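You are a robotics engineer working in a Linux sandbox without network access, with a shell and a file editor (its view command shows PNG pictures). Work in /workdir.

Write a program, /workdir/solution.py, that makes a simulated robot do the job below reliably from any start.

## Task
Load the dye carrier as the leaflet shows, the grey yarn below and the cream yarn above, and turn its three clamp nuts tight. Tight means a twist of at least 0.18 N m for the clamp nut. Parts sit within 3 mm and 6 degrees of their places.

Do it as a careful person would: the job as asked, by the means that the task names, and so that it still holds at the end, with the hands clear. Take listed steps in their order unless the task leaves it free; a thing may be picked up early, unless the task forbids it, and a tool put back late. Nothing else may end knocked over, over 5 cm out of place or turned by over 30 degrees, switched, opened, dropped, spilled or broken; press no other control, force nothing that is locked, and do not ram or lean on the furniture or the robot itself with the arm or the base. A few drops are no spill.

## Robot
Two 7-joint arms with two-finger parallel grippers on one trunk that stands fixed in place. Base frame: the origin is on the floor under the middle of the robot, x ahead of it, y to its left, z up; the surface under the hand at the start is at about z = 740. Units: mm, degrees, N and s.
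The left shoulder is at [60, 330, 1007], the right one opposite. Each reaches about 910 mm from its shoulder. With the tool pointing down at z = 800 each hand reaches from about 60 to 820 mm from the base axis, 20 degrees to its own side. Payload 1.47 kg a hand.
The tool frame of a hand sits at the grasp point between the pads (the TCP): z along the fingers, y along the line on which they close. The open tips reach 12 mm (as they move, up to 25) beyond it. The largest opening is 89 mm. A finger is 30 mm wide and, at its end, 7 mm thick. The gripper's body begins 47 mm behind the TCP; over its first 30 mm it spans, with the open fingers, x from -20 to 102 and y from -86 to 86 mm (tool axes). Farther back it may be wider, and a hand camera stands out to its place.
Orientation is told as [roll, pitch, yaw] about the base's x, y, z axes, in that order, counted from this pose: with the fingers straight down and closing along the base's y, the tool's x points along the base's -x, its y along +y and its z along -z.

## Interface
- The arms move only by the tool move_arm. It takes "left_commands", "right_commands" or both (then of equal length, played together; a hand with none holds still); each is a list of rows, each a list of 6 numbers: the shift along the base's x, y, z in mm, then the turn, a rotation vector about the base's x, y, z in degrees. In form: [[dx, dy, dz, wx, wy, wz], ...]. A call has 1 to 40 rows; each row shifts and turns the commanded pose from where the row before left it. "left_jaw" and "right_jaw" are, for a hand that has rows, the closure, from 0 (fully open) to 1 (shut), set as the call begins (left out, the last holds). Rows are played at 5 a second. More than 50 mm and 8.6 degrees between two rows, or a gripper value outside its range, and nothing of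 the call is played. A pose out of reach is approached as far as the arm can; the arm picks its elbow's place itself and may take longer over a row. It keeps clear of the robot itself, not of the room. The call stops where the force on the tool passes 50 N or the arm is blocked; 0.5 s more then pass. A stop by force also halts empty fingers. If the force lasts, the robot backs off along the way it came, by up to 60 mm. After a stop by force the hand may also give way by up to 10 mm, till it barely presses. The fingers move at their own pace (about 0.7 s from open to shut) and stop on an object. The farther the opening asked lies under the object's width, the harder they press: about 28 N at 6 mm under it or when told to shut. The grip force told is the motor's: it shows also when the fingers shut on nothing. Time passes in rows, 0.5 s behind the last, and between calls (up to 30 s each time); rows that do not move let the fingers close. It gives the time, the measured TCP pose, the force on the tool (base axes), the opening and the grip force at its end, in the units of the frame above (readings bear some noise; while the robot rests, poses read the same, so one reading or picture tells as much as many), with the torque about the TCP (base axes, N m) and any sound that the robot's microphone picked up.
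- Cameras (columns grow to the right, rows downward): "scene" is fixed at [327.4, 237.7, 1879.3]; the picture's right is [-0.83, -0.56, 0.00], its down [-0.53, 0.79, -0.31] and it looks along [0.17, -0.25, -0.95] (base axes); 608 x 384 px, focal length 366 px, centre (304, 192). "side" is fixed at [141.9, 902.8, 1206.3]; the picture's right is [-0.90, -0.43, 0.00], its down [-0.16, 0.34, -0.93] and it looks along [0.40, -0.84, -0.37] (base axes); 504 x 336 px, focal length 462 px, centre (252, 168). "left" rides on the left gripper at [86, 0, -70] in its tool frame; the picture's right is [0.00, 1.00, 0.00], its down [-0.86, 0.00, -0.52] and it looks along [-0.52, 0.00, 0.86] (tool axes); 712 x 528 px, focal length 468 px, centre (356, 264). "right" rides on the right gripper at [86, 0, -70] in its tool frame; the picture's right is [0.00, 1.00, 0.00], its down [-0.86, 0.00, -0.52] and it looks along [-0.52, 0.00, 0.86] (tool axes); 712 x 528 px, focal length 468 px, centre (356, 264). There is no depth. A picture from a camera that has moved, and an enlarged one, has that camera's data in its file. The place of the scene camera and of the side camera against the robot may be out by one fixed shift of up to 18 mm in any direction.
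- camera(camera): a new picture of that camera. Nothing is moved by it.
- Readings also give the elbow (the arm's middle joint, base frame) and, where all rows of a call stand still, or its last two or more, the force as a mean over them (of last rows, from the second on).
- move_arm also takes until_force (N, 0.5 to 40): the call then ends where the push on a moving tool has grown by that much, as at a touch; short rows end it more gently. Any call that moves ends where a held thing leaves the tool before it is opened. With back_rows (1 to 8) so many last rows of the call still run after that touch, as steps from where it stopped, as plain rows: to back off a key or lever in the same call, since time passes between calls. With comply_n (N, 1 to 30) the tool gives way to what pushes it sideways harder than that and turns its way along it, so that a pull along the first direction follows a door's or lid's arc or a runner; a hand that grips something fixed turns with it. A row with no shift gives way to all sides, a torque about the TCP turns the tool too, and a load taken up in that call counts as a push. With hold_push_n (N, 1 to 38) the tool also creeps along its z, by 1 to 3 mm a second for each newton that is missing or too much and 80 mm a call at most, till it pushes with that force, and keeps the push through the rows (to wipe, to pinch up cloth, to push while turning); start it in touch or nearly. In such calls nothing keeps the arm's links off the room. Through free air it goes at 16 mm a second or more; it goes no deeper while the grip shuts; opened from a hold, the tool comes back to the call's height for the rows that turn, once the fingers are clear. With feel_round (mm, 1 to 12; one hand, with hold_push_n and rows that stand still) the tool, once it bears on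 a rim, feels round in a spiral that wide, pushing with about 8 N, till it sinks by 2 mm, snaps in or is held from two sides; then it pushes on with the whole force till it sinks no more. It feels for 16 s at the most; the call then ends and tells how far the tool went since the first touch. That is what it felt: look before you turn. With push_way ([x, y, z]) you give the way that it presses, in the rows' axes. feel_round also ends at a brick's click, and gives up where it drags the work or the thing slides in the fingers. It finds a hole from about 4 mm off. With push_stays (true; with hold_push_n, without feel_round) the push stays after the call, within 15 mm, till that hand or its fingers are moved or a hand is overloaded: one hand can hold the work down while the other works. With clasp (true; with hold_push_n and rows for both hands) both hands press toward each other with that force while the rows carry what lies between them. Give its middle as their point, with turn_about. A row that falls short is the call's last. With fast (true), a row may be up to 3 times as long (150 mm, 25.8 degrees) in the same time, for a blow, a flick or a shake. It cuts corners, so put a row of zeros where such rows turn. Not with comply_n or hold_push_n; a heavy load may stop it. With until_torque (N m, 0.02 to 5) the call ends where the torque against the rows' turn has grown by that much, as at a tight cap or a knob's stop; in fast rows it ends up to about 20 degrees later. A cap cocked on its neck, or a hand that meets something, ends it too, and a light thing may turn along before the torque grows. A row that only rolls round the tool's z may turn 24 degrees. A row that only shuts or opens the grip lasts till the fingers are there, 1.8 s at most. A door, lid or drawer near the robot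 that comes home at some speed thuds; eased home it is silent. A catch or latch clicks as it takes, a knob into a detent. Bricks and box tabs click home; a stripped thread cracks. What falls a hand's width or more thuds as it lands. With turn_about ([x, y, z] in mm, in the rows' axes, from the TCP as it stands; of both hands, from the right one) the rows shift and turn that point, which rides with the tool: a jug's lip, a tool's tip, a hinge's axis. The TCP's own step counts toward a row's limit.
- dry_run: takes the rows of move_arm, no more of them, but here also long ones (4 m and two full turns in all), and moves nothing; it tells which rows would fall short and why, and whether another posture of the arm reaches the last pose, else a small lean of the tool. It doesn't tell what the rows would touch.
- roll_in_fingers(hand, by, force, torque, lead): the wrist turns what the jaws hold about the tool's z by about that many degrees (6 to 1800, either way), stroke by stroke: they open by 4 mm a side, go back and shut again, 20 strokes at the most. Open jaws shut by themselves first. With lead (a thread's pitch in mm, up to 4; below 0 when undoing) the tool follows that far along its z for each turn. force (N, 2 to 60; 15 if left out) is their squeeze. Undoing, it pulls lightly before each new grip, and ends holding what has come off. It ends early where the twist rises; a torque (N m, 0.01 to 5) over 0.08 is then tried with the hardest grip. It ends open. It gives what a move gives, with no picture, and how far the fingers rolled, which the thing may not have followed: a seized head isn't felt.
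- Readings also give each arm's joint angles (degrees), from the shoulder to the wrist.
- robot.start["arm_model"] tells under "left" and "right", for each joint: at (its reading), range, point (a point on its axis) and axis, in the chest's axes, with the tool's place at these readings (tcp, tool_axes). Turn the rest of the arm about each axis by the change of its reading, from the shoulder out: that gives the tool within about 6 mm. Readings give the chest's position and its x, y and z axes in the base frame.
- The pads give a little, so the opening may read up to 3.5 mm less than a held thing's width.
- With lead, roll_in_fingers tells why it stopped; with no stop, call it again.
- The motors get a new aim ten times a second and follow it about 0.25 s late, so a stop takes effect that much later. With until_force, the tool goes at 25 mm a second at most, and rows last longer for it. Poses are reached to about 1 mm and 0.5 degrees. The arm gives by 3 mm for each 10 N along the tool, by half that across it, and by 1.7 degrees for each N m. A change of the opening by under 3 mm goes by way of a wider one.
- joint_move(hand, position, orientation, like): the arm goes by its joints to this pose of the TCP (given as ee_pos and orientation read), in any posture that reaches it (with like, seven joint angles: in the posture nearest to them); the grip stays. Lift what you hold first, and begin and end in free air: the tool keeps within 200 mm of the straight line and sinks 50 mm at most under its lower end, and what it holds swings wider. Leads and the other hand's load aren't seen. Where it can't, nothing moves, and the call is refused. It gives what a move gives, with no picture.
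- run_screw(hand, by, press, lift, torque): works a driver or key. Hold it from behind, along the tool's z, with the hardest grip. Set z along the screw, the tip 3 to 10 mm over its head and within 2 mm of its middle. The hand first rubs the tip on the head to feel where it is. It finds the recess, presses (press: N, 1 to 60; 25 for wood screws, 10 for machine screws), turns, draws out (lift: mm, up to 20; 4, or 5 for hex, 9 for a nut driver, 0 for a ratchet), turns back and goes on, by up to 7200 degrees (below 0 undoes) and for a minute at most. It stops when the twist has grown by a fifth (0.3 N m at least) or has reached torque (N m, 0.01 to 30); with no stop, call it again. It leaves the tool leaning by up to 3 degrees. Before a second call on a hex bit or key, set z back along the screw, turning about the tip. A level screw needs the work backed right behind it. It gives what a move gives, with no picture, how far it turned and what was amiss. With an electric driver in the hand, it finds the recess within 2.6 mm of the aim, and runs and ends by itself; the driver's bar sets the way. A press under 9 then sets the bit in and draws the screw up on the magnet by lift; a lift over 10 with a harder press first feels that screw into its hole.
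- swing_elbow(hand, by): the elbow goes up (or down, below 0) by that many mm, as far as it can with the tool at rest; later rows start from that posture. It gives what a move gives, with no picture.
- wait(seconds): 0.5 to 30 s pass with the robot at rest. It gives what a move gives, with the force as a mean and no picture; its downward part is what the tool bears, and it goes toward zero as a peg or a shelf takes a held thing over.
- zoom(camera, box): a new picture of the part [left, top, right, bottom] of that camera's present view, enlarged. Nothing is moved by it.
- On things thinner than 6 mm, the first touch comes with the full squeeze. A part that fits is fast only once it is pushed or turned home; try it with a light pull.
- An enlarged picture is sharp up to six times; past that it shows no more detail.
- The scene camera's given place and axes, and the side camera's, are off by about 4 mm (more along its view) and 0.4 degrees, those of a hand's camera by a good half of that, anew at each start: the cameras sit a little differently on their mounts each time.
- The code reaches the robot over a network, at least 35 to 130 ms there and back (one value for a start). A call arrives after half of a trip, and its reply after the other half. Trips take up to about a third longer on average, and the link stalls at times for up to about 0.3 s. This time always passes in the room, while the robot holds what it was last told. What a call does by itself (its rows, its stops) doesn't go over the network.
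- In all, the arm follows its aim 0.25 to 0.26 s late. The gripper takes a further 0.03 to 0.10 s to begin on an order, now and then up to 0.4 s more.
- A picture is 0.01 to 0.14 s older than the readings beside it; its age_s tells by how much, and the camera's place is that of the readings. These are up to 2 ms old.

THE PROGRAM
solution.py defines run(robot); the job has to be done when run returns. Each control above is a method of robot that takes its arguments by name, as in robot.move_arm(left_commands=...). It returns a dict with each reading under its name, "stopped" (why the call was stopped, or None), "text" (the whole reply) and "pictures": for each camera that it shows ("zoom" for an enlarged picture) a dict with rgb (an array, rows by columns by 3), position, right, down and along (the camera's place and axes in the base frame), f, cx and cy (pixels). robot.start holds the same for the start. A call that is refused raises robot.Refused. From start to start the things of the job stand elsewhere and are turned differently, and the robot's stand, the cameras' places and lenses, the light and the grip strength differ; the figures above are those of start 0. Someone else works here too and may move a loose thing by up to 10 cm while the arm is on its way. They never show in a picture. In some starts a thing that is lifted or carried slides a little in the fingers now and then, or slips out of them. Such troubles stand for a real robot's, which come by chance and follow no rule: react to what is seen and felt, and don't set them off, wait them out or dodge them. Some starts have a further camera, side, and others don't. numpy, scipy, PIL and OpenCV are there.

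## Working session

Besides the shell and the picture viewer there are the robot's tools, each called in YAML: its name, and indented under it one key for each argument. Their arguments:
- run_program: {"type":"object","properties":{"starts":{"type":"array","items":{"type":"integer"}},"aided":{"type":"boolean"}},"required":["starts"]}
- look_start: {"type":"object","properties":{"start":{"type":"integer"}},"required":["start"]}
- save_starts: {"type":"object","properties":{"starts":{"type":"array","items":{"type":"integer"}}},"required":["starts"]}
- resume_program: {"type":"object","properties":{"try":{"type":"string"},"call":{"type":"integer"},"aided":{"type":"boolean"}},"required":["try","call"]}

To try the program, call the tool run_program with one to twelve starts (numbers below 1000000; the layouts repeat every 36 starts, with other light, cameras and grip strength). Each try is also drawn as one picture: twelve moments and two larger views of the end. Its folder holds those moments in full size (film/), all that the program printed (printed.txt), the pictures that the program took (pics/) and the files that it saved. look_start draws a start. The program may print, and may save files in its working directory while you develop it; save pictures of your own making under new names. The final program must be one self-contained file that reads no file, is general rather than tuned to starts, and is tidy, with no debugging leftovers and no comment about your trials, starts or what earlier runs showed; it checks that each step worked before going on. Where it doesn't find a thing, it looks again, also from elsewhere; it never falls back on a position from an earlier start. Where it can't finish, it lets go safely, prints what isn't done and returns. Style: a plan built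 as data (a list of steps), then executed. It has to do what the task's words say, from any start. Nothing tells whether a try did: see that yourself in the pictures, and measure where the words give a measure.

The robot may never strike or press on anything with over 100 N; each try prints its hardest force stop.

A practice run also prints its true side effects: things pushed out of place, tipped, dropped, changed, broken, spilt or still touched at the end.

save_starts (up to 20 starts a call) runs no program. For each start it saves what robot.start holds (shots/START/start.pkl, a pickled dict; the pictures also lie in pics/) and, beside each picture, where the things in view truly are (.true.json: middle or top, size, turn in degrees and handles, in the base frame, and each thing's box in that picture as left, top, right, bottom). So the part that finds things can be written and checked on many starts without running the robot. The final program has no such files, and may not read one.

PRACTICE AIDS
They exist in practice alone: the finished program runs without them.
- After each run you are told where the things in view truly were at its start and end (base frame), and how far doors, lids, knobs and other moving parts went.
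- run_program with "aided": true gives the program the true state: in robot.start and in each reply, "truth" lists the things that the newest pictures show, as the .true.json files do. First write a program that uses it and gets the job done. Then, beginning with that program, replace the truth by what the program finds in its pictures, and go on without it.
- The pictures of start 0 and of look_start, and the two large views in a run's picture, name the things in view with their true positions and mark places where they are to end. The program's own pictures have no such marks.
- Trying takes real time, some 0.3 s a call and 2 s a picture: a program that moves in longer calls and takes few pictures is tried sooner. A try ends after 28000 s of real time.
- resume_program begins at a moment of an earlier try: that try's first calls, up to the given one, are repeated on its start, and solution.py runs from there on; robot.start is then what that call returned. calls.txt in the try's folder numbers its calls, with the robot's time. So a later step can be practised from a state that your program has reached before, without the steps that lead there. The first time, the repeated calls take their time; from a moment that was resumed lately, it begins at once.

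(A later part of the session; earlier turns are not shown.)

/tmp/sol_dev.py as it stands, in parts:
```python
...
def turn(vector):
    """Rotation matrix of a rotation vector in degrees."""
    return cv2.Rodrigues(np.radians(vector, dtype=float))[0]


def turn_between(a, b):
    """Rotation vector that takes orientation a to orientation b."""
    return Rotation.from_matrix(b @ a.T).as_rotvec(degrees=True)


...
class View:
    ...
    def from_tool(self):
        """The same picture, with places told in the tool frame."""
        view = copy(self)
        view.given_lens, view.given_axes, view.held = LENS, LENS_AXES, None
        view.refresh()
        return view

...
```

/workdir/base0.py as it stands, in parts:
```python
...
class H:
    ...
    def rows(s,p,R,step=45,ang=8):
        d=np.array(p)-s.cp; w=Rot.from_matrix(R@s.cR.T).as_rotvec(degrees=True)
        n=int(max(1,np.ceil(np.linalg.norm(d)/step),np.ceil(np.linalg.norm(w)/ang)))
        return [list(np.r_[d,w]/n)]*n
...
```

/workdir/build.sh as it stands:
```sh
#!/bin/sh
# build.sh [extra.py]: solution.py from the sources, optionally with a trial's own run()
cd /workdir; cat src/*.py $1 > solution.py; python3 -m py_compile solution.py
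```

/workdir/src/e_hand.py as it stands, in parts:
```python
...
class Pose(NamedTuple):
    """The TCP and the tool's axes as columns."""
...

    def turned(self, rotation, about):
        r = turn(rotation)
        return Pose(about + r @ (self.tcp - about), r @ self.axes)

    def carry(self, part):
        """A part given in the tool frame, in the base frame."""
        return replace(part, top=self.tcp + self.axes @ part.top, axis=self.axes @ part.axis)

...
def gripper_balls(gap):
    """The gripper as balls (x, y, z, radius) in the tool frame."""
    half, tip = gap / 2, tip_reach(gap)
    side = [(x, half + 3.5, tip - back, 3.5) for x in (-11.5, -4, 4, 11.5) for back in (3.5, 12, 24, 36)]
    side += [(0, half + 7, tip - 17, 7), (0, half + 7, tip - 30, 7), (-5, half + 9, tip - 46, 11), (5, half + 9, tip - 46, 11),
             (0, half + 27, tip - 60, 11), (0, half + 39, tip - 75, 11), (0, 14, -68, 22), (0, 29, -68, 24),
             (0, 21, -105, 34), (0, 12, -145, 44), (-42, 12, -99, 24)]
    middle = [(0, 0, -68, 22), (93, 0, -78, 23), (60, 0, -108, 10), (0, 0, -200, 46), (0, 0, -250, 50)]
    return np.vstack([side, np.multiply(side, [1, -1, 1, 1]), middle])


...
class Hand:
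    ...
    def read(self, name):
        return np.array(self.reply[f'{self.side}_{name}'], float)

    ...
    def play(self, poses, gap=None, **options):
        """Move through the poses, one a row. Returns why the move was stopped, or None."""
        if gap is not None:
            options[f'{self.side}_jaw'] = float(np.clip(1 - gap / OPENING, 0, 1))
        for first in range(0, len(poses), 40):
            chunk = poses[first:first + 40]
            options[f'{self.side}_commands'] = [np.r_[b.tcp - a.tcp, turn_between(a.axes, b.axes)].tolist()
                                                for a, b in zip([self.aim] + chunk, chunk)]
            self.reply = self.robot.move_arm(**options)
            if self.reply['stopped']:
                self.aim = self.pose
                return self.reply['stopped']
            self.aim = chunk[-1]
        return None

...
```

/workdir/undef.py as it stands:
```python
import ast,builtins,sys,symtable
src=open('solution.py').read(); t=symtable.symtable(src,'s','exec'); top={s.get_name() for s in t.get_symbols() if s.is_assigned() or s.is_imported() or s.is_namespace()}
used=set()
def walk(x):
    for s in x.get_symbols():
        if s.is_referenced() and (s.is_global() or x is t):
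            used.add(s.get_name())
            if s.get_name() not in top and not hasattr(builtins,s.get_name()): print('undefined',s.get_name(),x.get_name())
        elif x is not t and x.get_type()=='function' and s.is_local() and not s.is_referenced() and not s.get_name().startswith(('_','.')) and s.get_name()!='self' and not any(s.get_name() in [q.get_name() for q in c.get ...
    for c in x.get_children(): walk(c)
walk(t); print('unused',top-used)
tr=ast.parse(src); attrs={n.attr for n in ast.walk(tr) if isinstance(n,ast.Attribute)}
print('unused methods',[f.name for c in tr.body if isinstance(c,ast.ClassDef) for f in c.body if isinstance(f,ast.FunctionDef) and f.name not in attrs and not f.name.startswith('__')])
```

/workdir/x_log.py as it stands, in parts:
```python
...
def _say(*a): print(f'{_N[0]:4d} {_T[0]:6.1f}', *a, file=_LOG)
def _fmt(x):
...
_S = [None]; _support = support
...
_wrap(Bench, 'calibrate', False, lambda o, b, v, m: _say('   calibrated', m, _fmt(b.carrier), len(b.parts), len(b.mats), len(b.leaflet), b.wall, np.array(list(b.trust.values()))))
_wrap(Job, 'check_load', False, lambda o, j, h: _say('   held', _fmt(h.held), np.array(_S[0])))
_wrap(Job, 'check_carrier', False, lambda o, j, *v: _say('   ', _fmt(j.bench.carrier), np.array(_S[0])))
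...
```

```bash
cd /workdir; sed -i 's/        elif x is not t and x.get_type.*$//' undef.py; n=$(grep -n "start_nut" runs/017_start1/log.txt | sed -n 2p | cut -d: -f1); W=200 ./lg 017_start1 "$n,$((n+78))" | grep -v "_jaw\|settled"; grep -h SOUND runs/017*/log.txt; grep -h END runs/017*/log.txt
```

```text
 418 875.4 start_nut 1
 418 875.4 search clamp nut
 418 875.4 pick G(5.2 right clamp[734.71 -183.2 761.] lean 0 f36)
 420 881.4 confirm clamp[734.65 -183.39 761.] 0.79 [0.79]
 421 887.0 mv r 21 ['until_force'] [735.5 -184.3 837.4] F [0.4 0.1 -0.5] T [0.02 0. 0.] yaw -143.8 gap 89.2 0.0 
 422 887.0 confirm clamp[734.56 -183.4 761.] 0.82 [0.78 0.85]
 424 891.3 mv r 10 ['until_force'] [735.6 -185.1 790.1] F [0.2 0.4 1.] T [-0.02 -0.02 0.02] yaw -143.8 gap 45.1 0.2 
 426 893.9 mv r 5 ['until_force'] [734.5 -183.2 770.7] F [-0.7 -0.3 0.1] T [-0.01 -0.02 -0.02] yaw -144.3 gap 45.1 0.0 
 428 897.0 bring_over right 1
 430 903.4 held clamp[-0.05 0.11 10.08][-0. 0. -1.] [0.16]
 430 903.4 car[638.03 -3.63 740.]85.99 [0.87]
 432 905.8 held clamp[-0.22 0.11 10.25][-0. 0. -1.] [0.54]
 432 905.8 car[638.08 -3.68 740.]86.01 [0.87 0.83]
 438 913.5 mv r 3 ['until_force'] [638. -3.9 908.1] F [-0.2 0.2 0.] T [0.01 -0.01 0.02] yaw -10.7 gap 31.4 28.1 the force on the tool changed by as much as was asked; the c
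 439 919.1 mv r 3 ['hold_push_n', 'feel_round', 'push_way'] [637.9 -3.8 907.9] F [1.7 0.4 0.] T [0.02 -0.05 -0.03] yaw -10.9 gap 31.4 28.0 it sank and bears again, or is held from two sides; the comm 
 440 926.7 mv r 35 ['until_torque'] [637.6 -3.6 906.8] F [0.9 3.4 -2.4] T [-0.03 0.23 0.04] yaw 69.3 gap 31.4 28.0 
 440 926.7 stroke (279.65 False) [638.2 -4.02 906.74]
 448 949.0 mv r 35 ['until_torque'] [637.7 -3.9 905.6] F [0.4 0.4 -1.3] T [0.01 -0.04 -0.03] yaw 69.6 gap 32.1 27.3 
 448 949.0 stroke (279.80 False) [638.36 -3.85 904.18]
 451 951.8 on_spindle clamp[637.92 -3.67 896.68][0. -0. 1.]
 451 951.8 tighten 1
 454 963.7 car[637.59 -4.27 740.]85.99 [0.84]
 454 963.7 on_spindle clamp[637.89 -4.48 895.82][0. 0. 1.]
 455 966.2 mv l 8 ['until_force'] [638.3 -4.7 906.5] F [-0.9 -0.1 0.4] T [-0.02 -0.01 0.] yaw -69.9 gap 44.9 0.0 
 458 976.2 mv l 35 ['until_torque'] [638. -4. 904.7] F [2. 0.4 -0.4] T [0.01 -0.02 -0.01] yaw 10.0 gap 31.6 28.1 
 458 976.2 stroke (279.98 False) [636.95 -3.89 903.57]
 464 996.5 mv l 35 ['until_torque'] [638.4 -3.8 903.1] F [2.5 -0.6 1.2] T [0.04 0. 0.06] yaw 10.0 gap 31.1 28.3 
 464 996.5 stroke (279.89 False) [636.95 -3.68 900.55]
 471 1017.7 mv l 35 ['until_torque'] [637.9 -3.8 901.7] F [4.7 -2.2 -0.6] T [0.03 -0.01 0.03] yaw 9.9 gap 32.0 27.5 
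 471 1017.7 stroke (279.93 False) [636.22 -3.3 897.5]
 479 1039.8 mv l 35 ['until_torque'] [638.3 -3.8 901.1] F [3. 0.9 0.2] T [-0.06 0.04 0.] yaw 9.9 gap 31.5 28.3 
 479 1039.8 stroke (279.70 False) [637.11 -3.81 895.95]
 486 1055.2 mv l 35 ['until_torque'] [637.4 -4.5 900.9] F [0.5 1.5 -0.1] T [-0.13 0.07 -0.17] yaw -123.1 gap 31.1 28.5 the torque grew by the amount asked; the commanded pose is n
 486 1055.2 stroke (52.79 True) [637.4 -4.5 900.9]
 491 1061.4 pull_tight left
 492 1062.2 mv l 1 [] [637.9 -4.4 900.8] F [0.6 -0.5 -0.1] T [0.02 -0.07 0.21] yaw -72.6 gap 31.0 28.0 
 493 1063.0 mv l 1 [] [637.8 -4.4 900.8] F [-1.6 -0.2 -0.4] T [0.01 -0.05 0.23] yaw -75.8 gap 31.0 27.9 
 494 1063.8 mv l 1 [] [637.8 -4.4 900.8] F [-1.3 0.4 0.3] T [0.01 -0.03 0.26] yaw -78.5 gap 31.0 27.7 
 495 1064.6 mv l 1 [] [637.7 -4.4 900.8] F [-2.4 0.3 1.2] T [0.09 0.1 0.3] yaw -81.5 gap 31.0 28.2 
 496 1065.4 mv l 1 [] [637.7 -4.4 900.8] F [-0.1 -0.9 0.] T [-0.03 0.25 0.35] yaw -84.5 gap 31.0 27.7 
 496 1065.4 tight True
 499 1067.6 on_spindle clamp[637.69 -4.3 891.17][0. 0. 1.]
 499 1067.6 seated True [0.84]
 499 1067.6 start_nut 2
 499 1067.6 search clamp nut
 499 1067.6 pick G(13.9 right clamp[846.19 -415.9 761.] lean 24 f348)
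 501 1074.7 joint_move None
 503 1079.3 confirm clamp[846.24 -415.64 761.] 0.83 [0.83]
 504 1084.6 mv r 21 ['until_force'] [841. -413.8 837.4] F [-0.1 -0.6 0.1] T [0.01 -0.02 -0.01] yaw 168.2 gap 88.8 0.1 
 505 1084.6 confirm clamp[846.2 -415.61 761.] 0.83 [0.84 0.82]
 507 1088.4 mv r 9 ['until_force'] [841.2 -414. 794.3] F [-1.2 0.3 0.1] T [-0.01 -0.01 0.01] yaw 168.2 gap 44.7 0.0 
 590 1279.8 END 123
 594 1339.9 END 146
```

```bash
cd /workdir && for s in 1 4; do grep -h "comply_n\|feel_round" runs/017_start$s/log.txt | grep "until_force\|feel_round" | sed 's/  */ /g;s/\[ /[/g;s/ \]/]/g;s/.until_force., .comply_n./c/;s/.hold_push_n., .feel_round., .push_way./FEEL/;s/yaw.*gap//;s/the force on the tool changed.*/STOP/' | cut -c1-190; done
```

```text
 53 147.3 mv r 15 [c] [631.4 -88.7 836.1] F [0. -0.2 -1.1] T [0. 0.02 0.]  35.7 28.1 
 76 191.1 mv r 16 [c] [637.4 -4. 834.6] F [0.7 -0.4 -0.7] T [0. -0.01 -0.01]  35.2 28.0 
 101 236.4 mv r 24 [c] [640.2 79.5 826.9] F [-1.9 0.1 -0.3] T [0.04 -0.04 0.02]  36.0 28.1 STOP
 102 237.4 mv r 7 [c] [640.2 79.4 826.8] F [-0.5 -0.3 0.2] T [-0.02 0. 0.04]  36.0 27.5 STOP
 103 238.4 mv r 7 [c] [640. 79.3 826.6] F [0.2 -0.2 -0.3] T [0.02 -0.02 0.]  36.0 27.4 STOP
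 129 294.1 mv l 20 [c] [630.7 -87.1 832.4] F [0.1 0.1 -0.9] T [-0.01 0.03 0.01]  53.4 27.9 
 152 338.0 mv l 19 [c] [637.9 -3.2 836.4] F [-0.8 -0.3 -1.3] T [0.01 -0.01 0.02]  53.6 27.4 
 174 376.8 mv l 19 [c] [643.9 80.9 835.2] F [-1.5 1.5 -0.1] T [0.05 0. 0.03]  52.7 27.6 
 200 428.8 mv r 13 [c] [631.9 -88.1 846.6] F [-0.6 -0.9 0.5] T [-0.04 0.01 0.]  47.0 27.9 
 223 473.2 mv r 13 [c] [638.1 -3.8 847.1] F [-0.4 0.9 0.5] T [-0.01 0. -0.01]  47.6 28.0 
 249 524.4 mv l 13 [c] [643.2 80.9 844.6] F [0.7 -0.5 -0.4] T [0.04 0.01 0.01]  47.1 27.8 
 281 581.5 mv r 11 [c] [631. -87.9 874.3] F [-0.1 0.8 0.] T [-0.04 0.01 0.01]  53.8 28.1 
 307 626.6 mv l 11 [c] [638.3 -4.1 875.4] F [0. -0.3 -0.9] T [0. -0.01 -0.03]  52.3 26.3 
 330 665.3 mv l 11 [c] [644.1 80.9 875.] F [0.7 0.2 -0.2] T [0.02 0.01 0.]  52.5 26.6 
 355 724.9 mv r 3 [FEEL] [633.2 -89.9 909.1] F [0.1 -0.6 0.5] T [0.03 0.03 -0.03]  31.1 26.5 it sank and bears again, or is held from two sides; the comm went since the first touch: [-0.5, 0
 439 919.1 mv r 3 [FEEL] [637.9 -3.8 907.9] F [1.7 0.4 0.] T [0.02 -0.05 -0.03]  31.4 28.0 it sank and bears again, or is held from two sides; the comm went since the first touch: [0.0, 0.0,
 523 1116.1 mv r 3 [FEEL] [646.2 75.8 910.6] F [-0.7 0. 0.7] T [0.01 -0.03 0.02]  31.7 27.5 it sank and bears again, or is held from two sides; the comm went since the first touch: [-0.1, 0.
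 52 152.6 mv r 15 [c] [515.6 -94.3 836.1] F [-0.6 -0.5 -1.3] T [0.02 -0.04 0.02]  34.8 27.1 
 77 202.5 mv r 15 [c] [514.4 -10. 836.6] F [0. -0.6 -1.] T [-0.04 0.01 0.]  35.8 27.6 
 102 254.1 mv l 16 [c] [514.4 76.1 835.4] F [0. -0.9 -1.] T [-0.03 -0.01 -0.03]  36.5 27.1 
 127 305.4 mv l 19 [c] [514.9 -94.5 835.] F [-0.3 0.2 0.] T [-0.01 0.01 0.02]  53.5 27.9 
 154 363.5 mv r 19 [c] [514. -9.7 836.4] F [-0.8 0.8 -0.5] T [0.01 -0.01 -0.01]  52.5 27.1 
 181 411.5 mv l 19 [c] [515. 75.7 835.4] F [-0.2 0. -0.4] T [0. -0.02 0.]  51.7 27.9 
 208 462.7 mv l 13 [c] [514.4 -93.8 845.1] F [-0.3 -0.1 -1.1] T [-0.01 0.07 0.01]  47.2 27.7 
 234 517.8 mv r 13 [c] [515.7 -8.4 845.] F [-0.8 -0.7 -0.3] T [0.01 0.03 0.01]  47.8 27.9 
 265 575.0 mv l 13 [c] [515.9 75.1 846.7] F [0.8 -0.1 0.1] T [0. -0.01 0.01]  46.4 28.1 
 286 617.2 mv l 11 [c] [514.6 -94.4 873.3] F [0.9 -0.2 -1.1] T [0.05 -0.02 0.04]  53.0 28.3 
 312 665.8 mv r 11 [c] [514.7 -9.1 874.2] F [2.1 -1.9 -1.2] T [-0.03 -0.1 -0.01]  52.5 27.8 
 340 711.2 mv l 11 [c] [515.1 75. 874.7] F [1.2 -0.7 -0.4] T [-0.04 -0.16 -0.02]  51.5 27.8 
 367 761.8 mv r 3 [FEEL] [515.4 -95. 907.7] F [2. 0. 0.7] T [0.01 0. -0.05]  31.6 28.0 it sank and bears again, or is held from two sides; the comm went since the first touch: [-0.2, 0.0, 0.
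 447 971.0 mv r 3 [FEEL] [516.9 -9.9 908.8] F [4.8 2.4 1.8] T [0.1 -0.02 -0.02]  31.3 27.8 went since the first touch: [-0.1, -0.1, -0.7]
 532 1184.6 mv r 3 [FEEL] [516.1 74.9 910.] F [1. 0.1 0.7] T [-0.02 -0.01 0.01]  31.5 27.9 it sank and bears again, or is held from two sides; the comm went since the first touch: [-0.5, 0.1
```

```bash
cd /workdir && for s in 4 1; do ls -l --time-style=full-iso runs/017_start$s/pics/*.png | awk '{print $7,$9}' | sort | sed -n '1p;6p;20p;$p'; ls runs/017_start$s/pics/*.png | wc -l;  ls -l --time-style=full-iso runs/017_start$s | awk '{print $7,$9}'; done; n=$(grep -n "load  steel seat 2" runs/017_start1/log.txt | cut -d: -f1); ./lg 017_start1 "$n,$((n+28))" | cut -c1-150 | grep -v _jaw
```

```text
00:00:00.000000000 runs/017_start4/pics/000_left.png
00:00:00.000000000 runs/017_start4/pics/009_left.png
00:00:00.000000000 runs/017_start4/pics/047_right.png
00:00:00.000000000 runs/017_start4/pics/645_left.png
99
 
00:00:00.000000000 calls.txt
20:30:04.470922361 film
00:00:00.000000000 film.png
20:26:47.686910663 log.txt
20:26:44.934682763 looks.pkl
20:26:44.895575593 pics
20:26:47.686910663 printed.txt
19:58:39.526051275 solution.py
00:00:00.000000000 runs/017_start1/pics/000_left.png
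00:00:00.000000000 runs/017_start1/pics/009_left.png
00:00:00.000000000 runs/017_start1/pics/047_right.png
00:00:00.000000000 runs/017_start1/pics/640_left.png
99
 
00:00:00.000000000 calls.txt
20:30:02.170922224 film
00:00:00.000000000 film.png
20:25:52.714907396 log.txt
20:25:50.142907243 looks.pkl
20:25:50.116651530 pics
20:25:52.714907396 printed.txt
19:58:39.182810294 solution.py
 79 193.9 load steel seat 2
 79 193.9 search steel seat
 79 193.9 pick G(8.2 right steel[719.21 -522.23 753.] lean 24 f348)
 81 200.4 confirm steel[719.19 -522.1 753.] 0.89 [0.89]
 82 205.9 mv r 21 ['until_force'] [715.4 -520.7 838.8] F [-0.1 0.1 -0.4] T [0. 0.03 0.] yaw 167.7 gap 88.3 0.0 
 83 205.9 confirm steel[719.08 -522. 753.] 0.83 [0.9 0.76]
 85 210.3 mv r 11 ['until_force'] [715.2 -520.3 785.6] F [-0.4 -0.1 -0.3] T [0.01 0.02 0.03] yaw 167.8 gap 49.6 0.0 
 87 212.3 settled [-0.03 -0.52 -0.18] [0.09 -0.02 -0.16]
 88 213.7 mv r 4 ['until_force'] [714. -521.9 769.] F [0.3 1.4 0.] T [0. -0.02 -0.01] yaw 167.8 gap 49.6 0.1 
 89 214.7 settled [0.27 -0.12 -0.18] [-0.33 -0.24 0.28]
 91 218.3 bring_over right 2
 93 224.4 held steel[-2.78 0.15 16.6][0.41 0. -0.91] [0.8]
 93 224.4 car[637.54 -3.8 740.]85.97 [0.82]
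 95 226.4 held steel[-2.86 0.15 16.69][0.41 0. -0.91] [0.82]
 95 226.4 car[637.6 -3.82 740.]85.91 [0.82 0.85]
 100 231.9 settled [0.67 1.08 0.82] [0.11 0.28 -0.19]
 100 231.9 slide_down right 2 112.50
 101 236.4 mv r 24 ['until_force', 'comply_n'] [640.2 79.5 826.9] F [-1.9 0.1 -0.3] T [0.04 -0.04 0.02] yaw -150.3 gap 36.0 28.1 the force on the tool
 102 237.4 mv r 7 ['until_force', 'comply_n'] [640.2 79.4 826.8] F [-0.5 -0.3 0.2] T [-0.02 0. 0.04] yaw -150.3 gap 36.0 27.5 the force on the tool ch
 103 238.4 mv r 7 ['until_force', 'comply_n'] [640. 79.3 826.6] F [0.2 -0.2 -0.3] T [0.02 -0.02 0.] yaw -150.2 gap 36.0 27.4 the force on the tool cha
 106 241.4 on_spindle steel[643.8 81.48 777.4]
 106 241.4 seated True [0.85]
 106 241.4 load grey yarn package 0
 106 241.4 search grey yarn package
 106 241.4 pick G(7.4 left grey [752.33 40.55 782.] lean 16 f312)
 108 256.9 joint_move None
```

```bash
cd /workdir && python3 - <<'EOF'
p='src/e_hand.py'; s=open(p).read()
s=s.replace('''            chunk = poses[first:first + 40]
            options[f'{self.side}_commands'] = [np.r_[b.tcp - a.tcp, turn_between(a.axes, b.axes)].tolist()
                                                for a, b in zip([self.aim] + chunk, chunk)]
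            self.reply = self.robot.move_arm(**options)
            if self.reply['stopped']:
                self.aim = self.pose
                return self.reply['stopped']
            self.aim = chunk[-1]
''','''            rows, aim = [], self.aim
            for pose in poses[first:first + 40]:
                row = np.round(np.r_[pose.tcp - aim.tcp, turn_between(aim.axes, pose.axes)], 1)
                aim = Pose(aim.tcp + row[:3], turn(row[3:]) @ aim.axes)
                rows.append(row.tolist())
            self.reply = self.robot.move_arm(**{f'{self.side}_commands': rows}, **options)
            self.aim = self.pose if self.reply['stopped'] else aim
            if self.reply['stopped']:
                return self.reply['stopped']
''')
a=s.index('    def turned(self'); b=s.index('    def carry(self')
s=s[:a]+s[b:]
s=s.replace('''(0, 14, -68, 22), (0, 29, -68, 24),
             (0, 21, -105, 34), (0, 12, -145, 44), (-42, 12, -99, 24)]
''','''(0, 14, -68, 22), (0, 29, -68, 24),
             (0, 21, -105, 34), (0, 12, -145, 44), (-42, 12, -99, 24)]
    side += [(x, y, -53, 8) for x in (-14, 14) for y in (5, 16, 27)]
''')
open(p,'w').write(s)
p='x_log.py'; s=open(p).read()
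s=s.replace("lambda o, j, h: _say('   held', _fmt(h.held), np.array(_S[0]))","lambda o, j, h: _say('   held', _fmt(h.held), np.array(_support(h.held, [o.from_tool()])))")
open(p,'w').write(s)
EOF
./build.sh x_log.py; python3 undef.py
```

```text
unused {'_JOB'}
unused methods []
```

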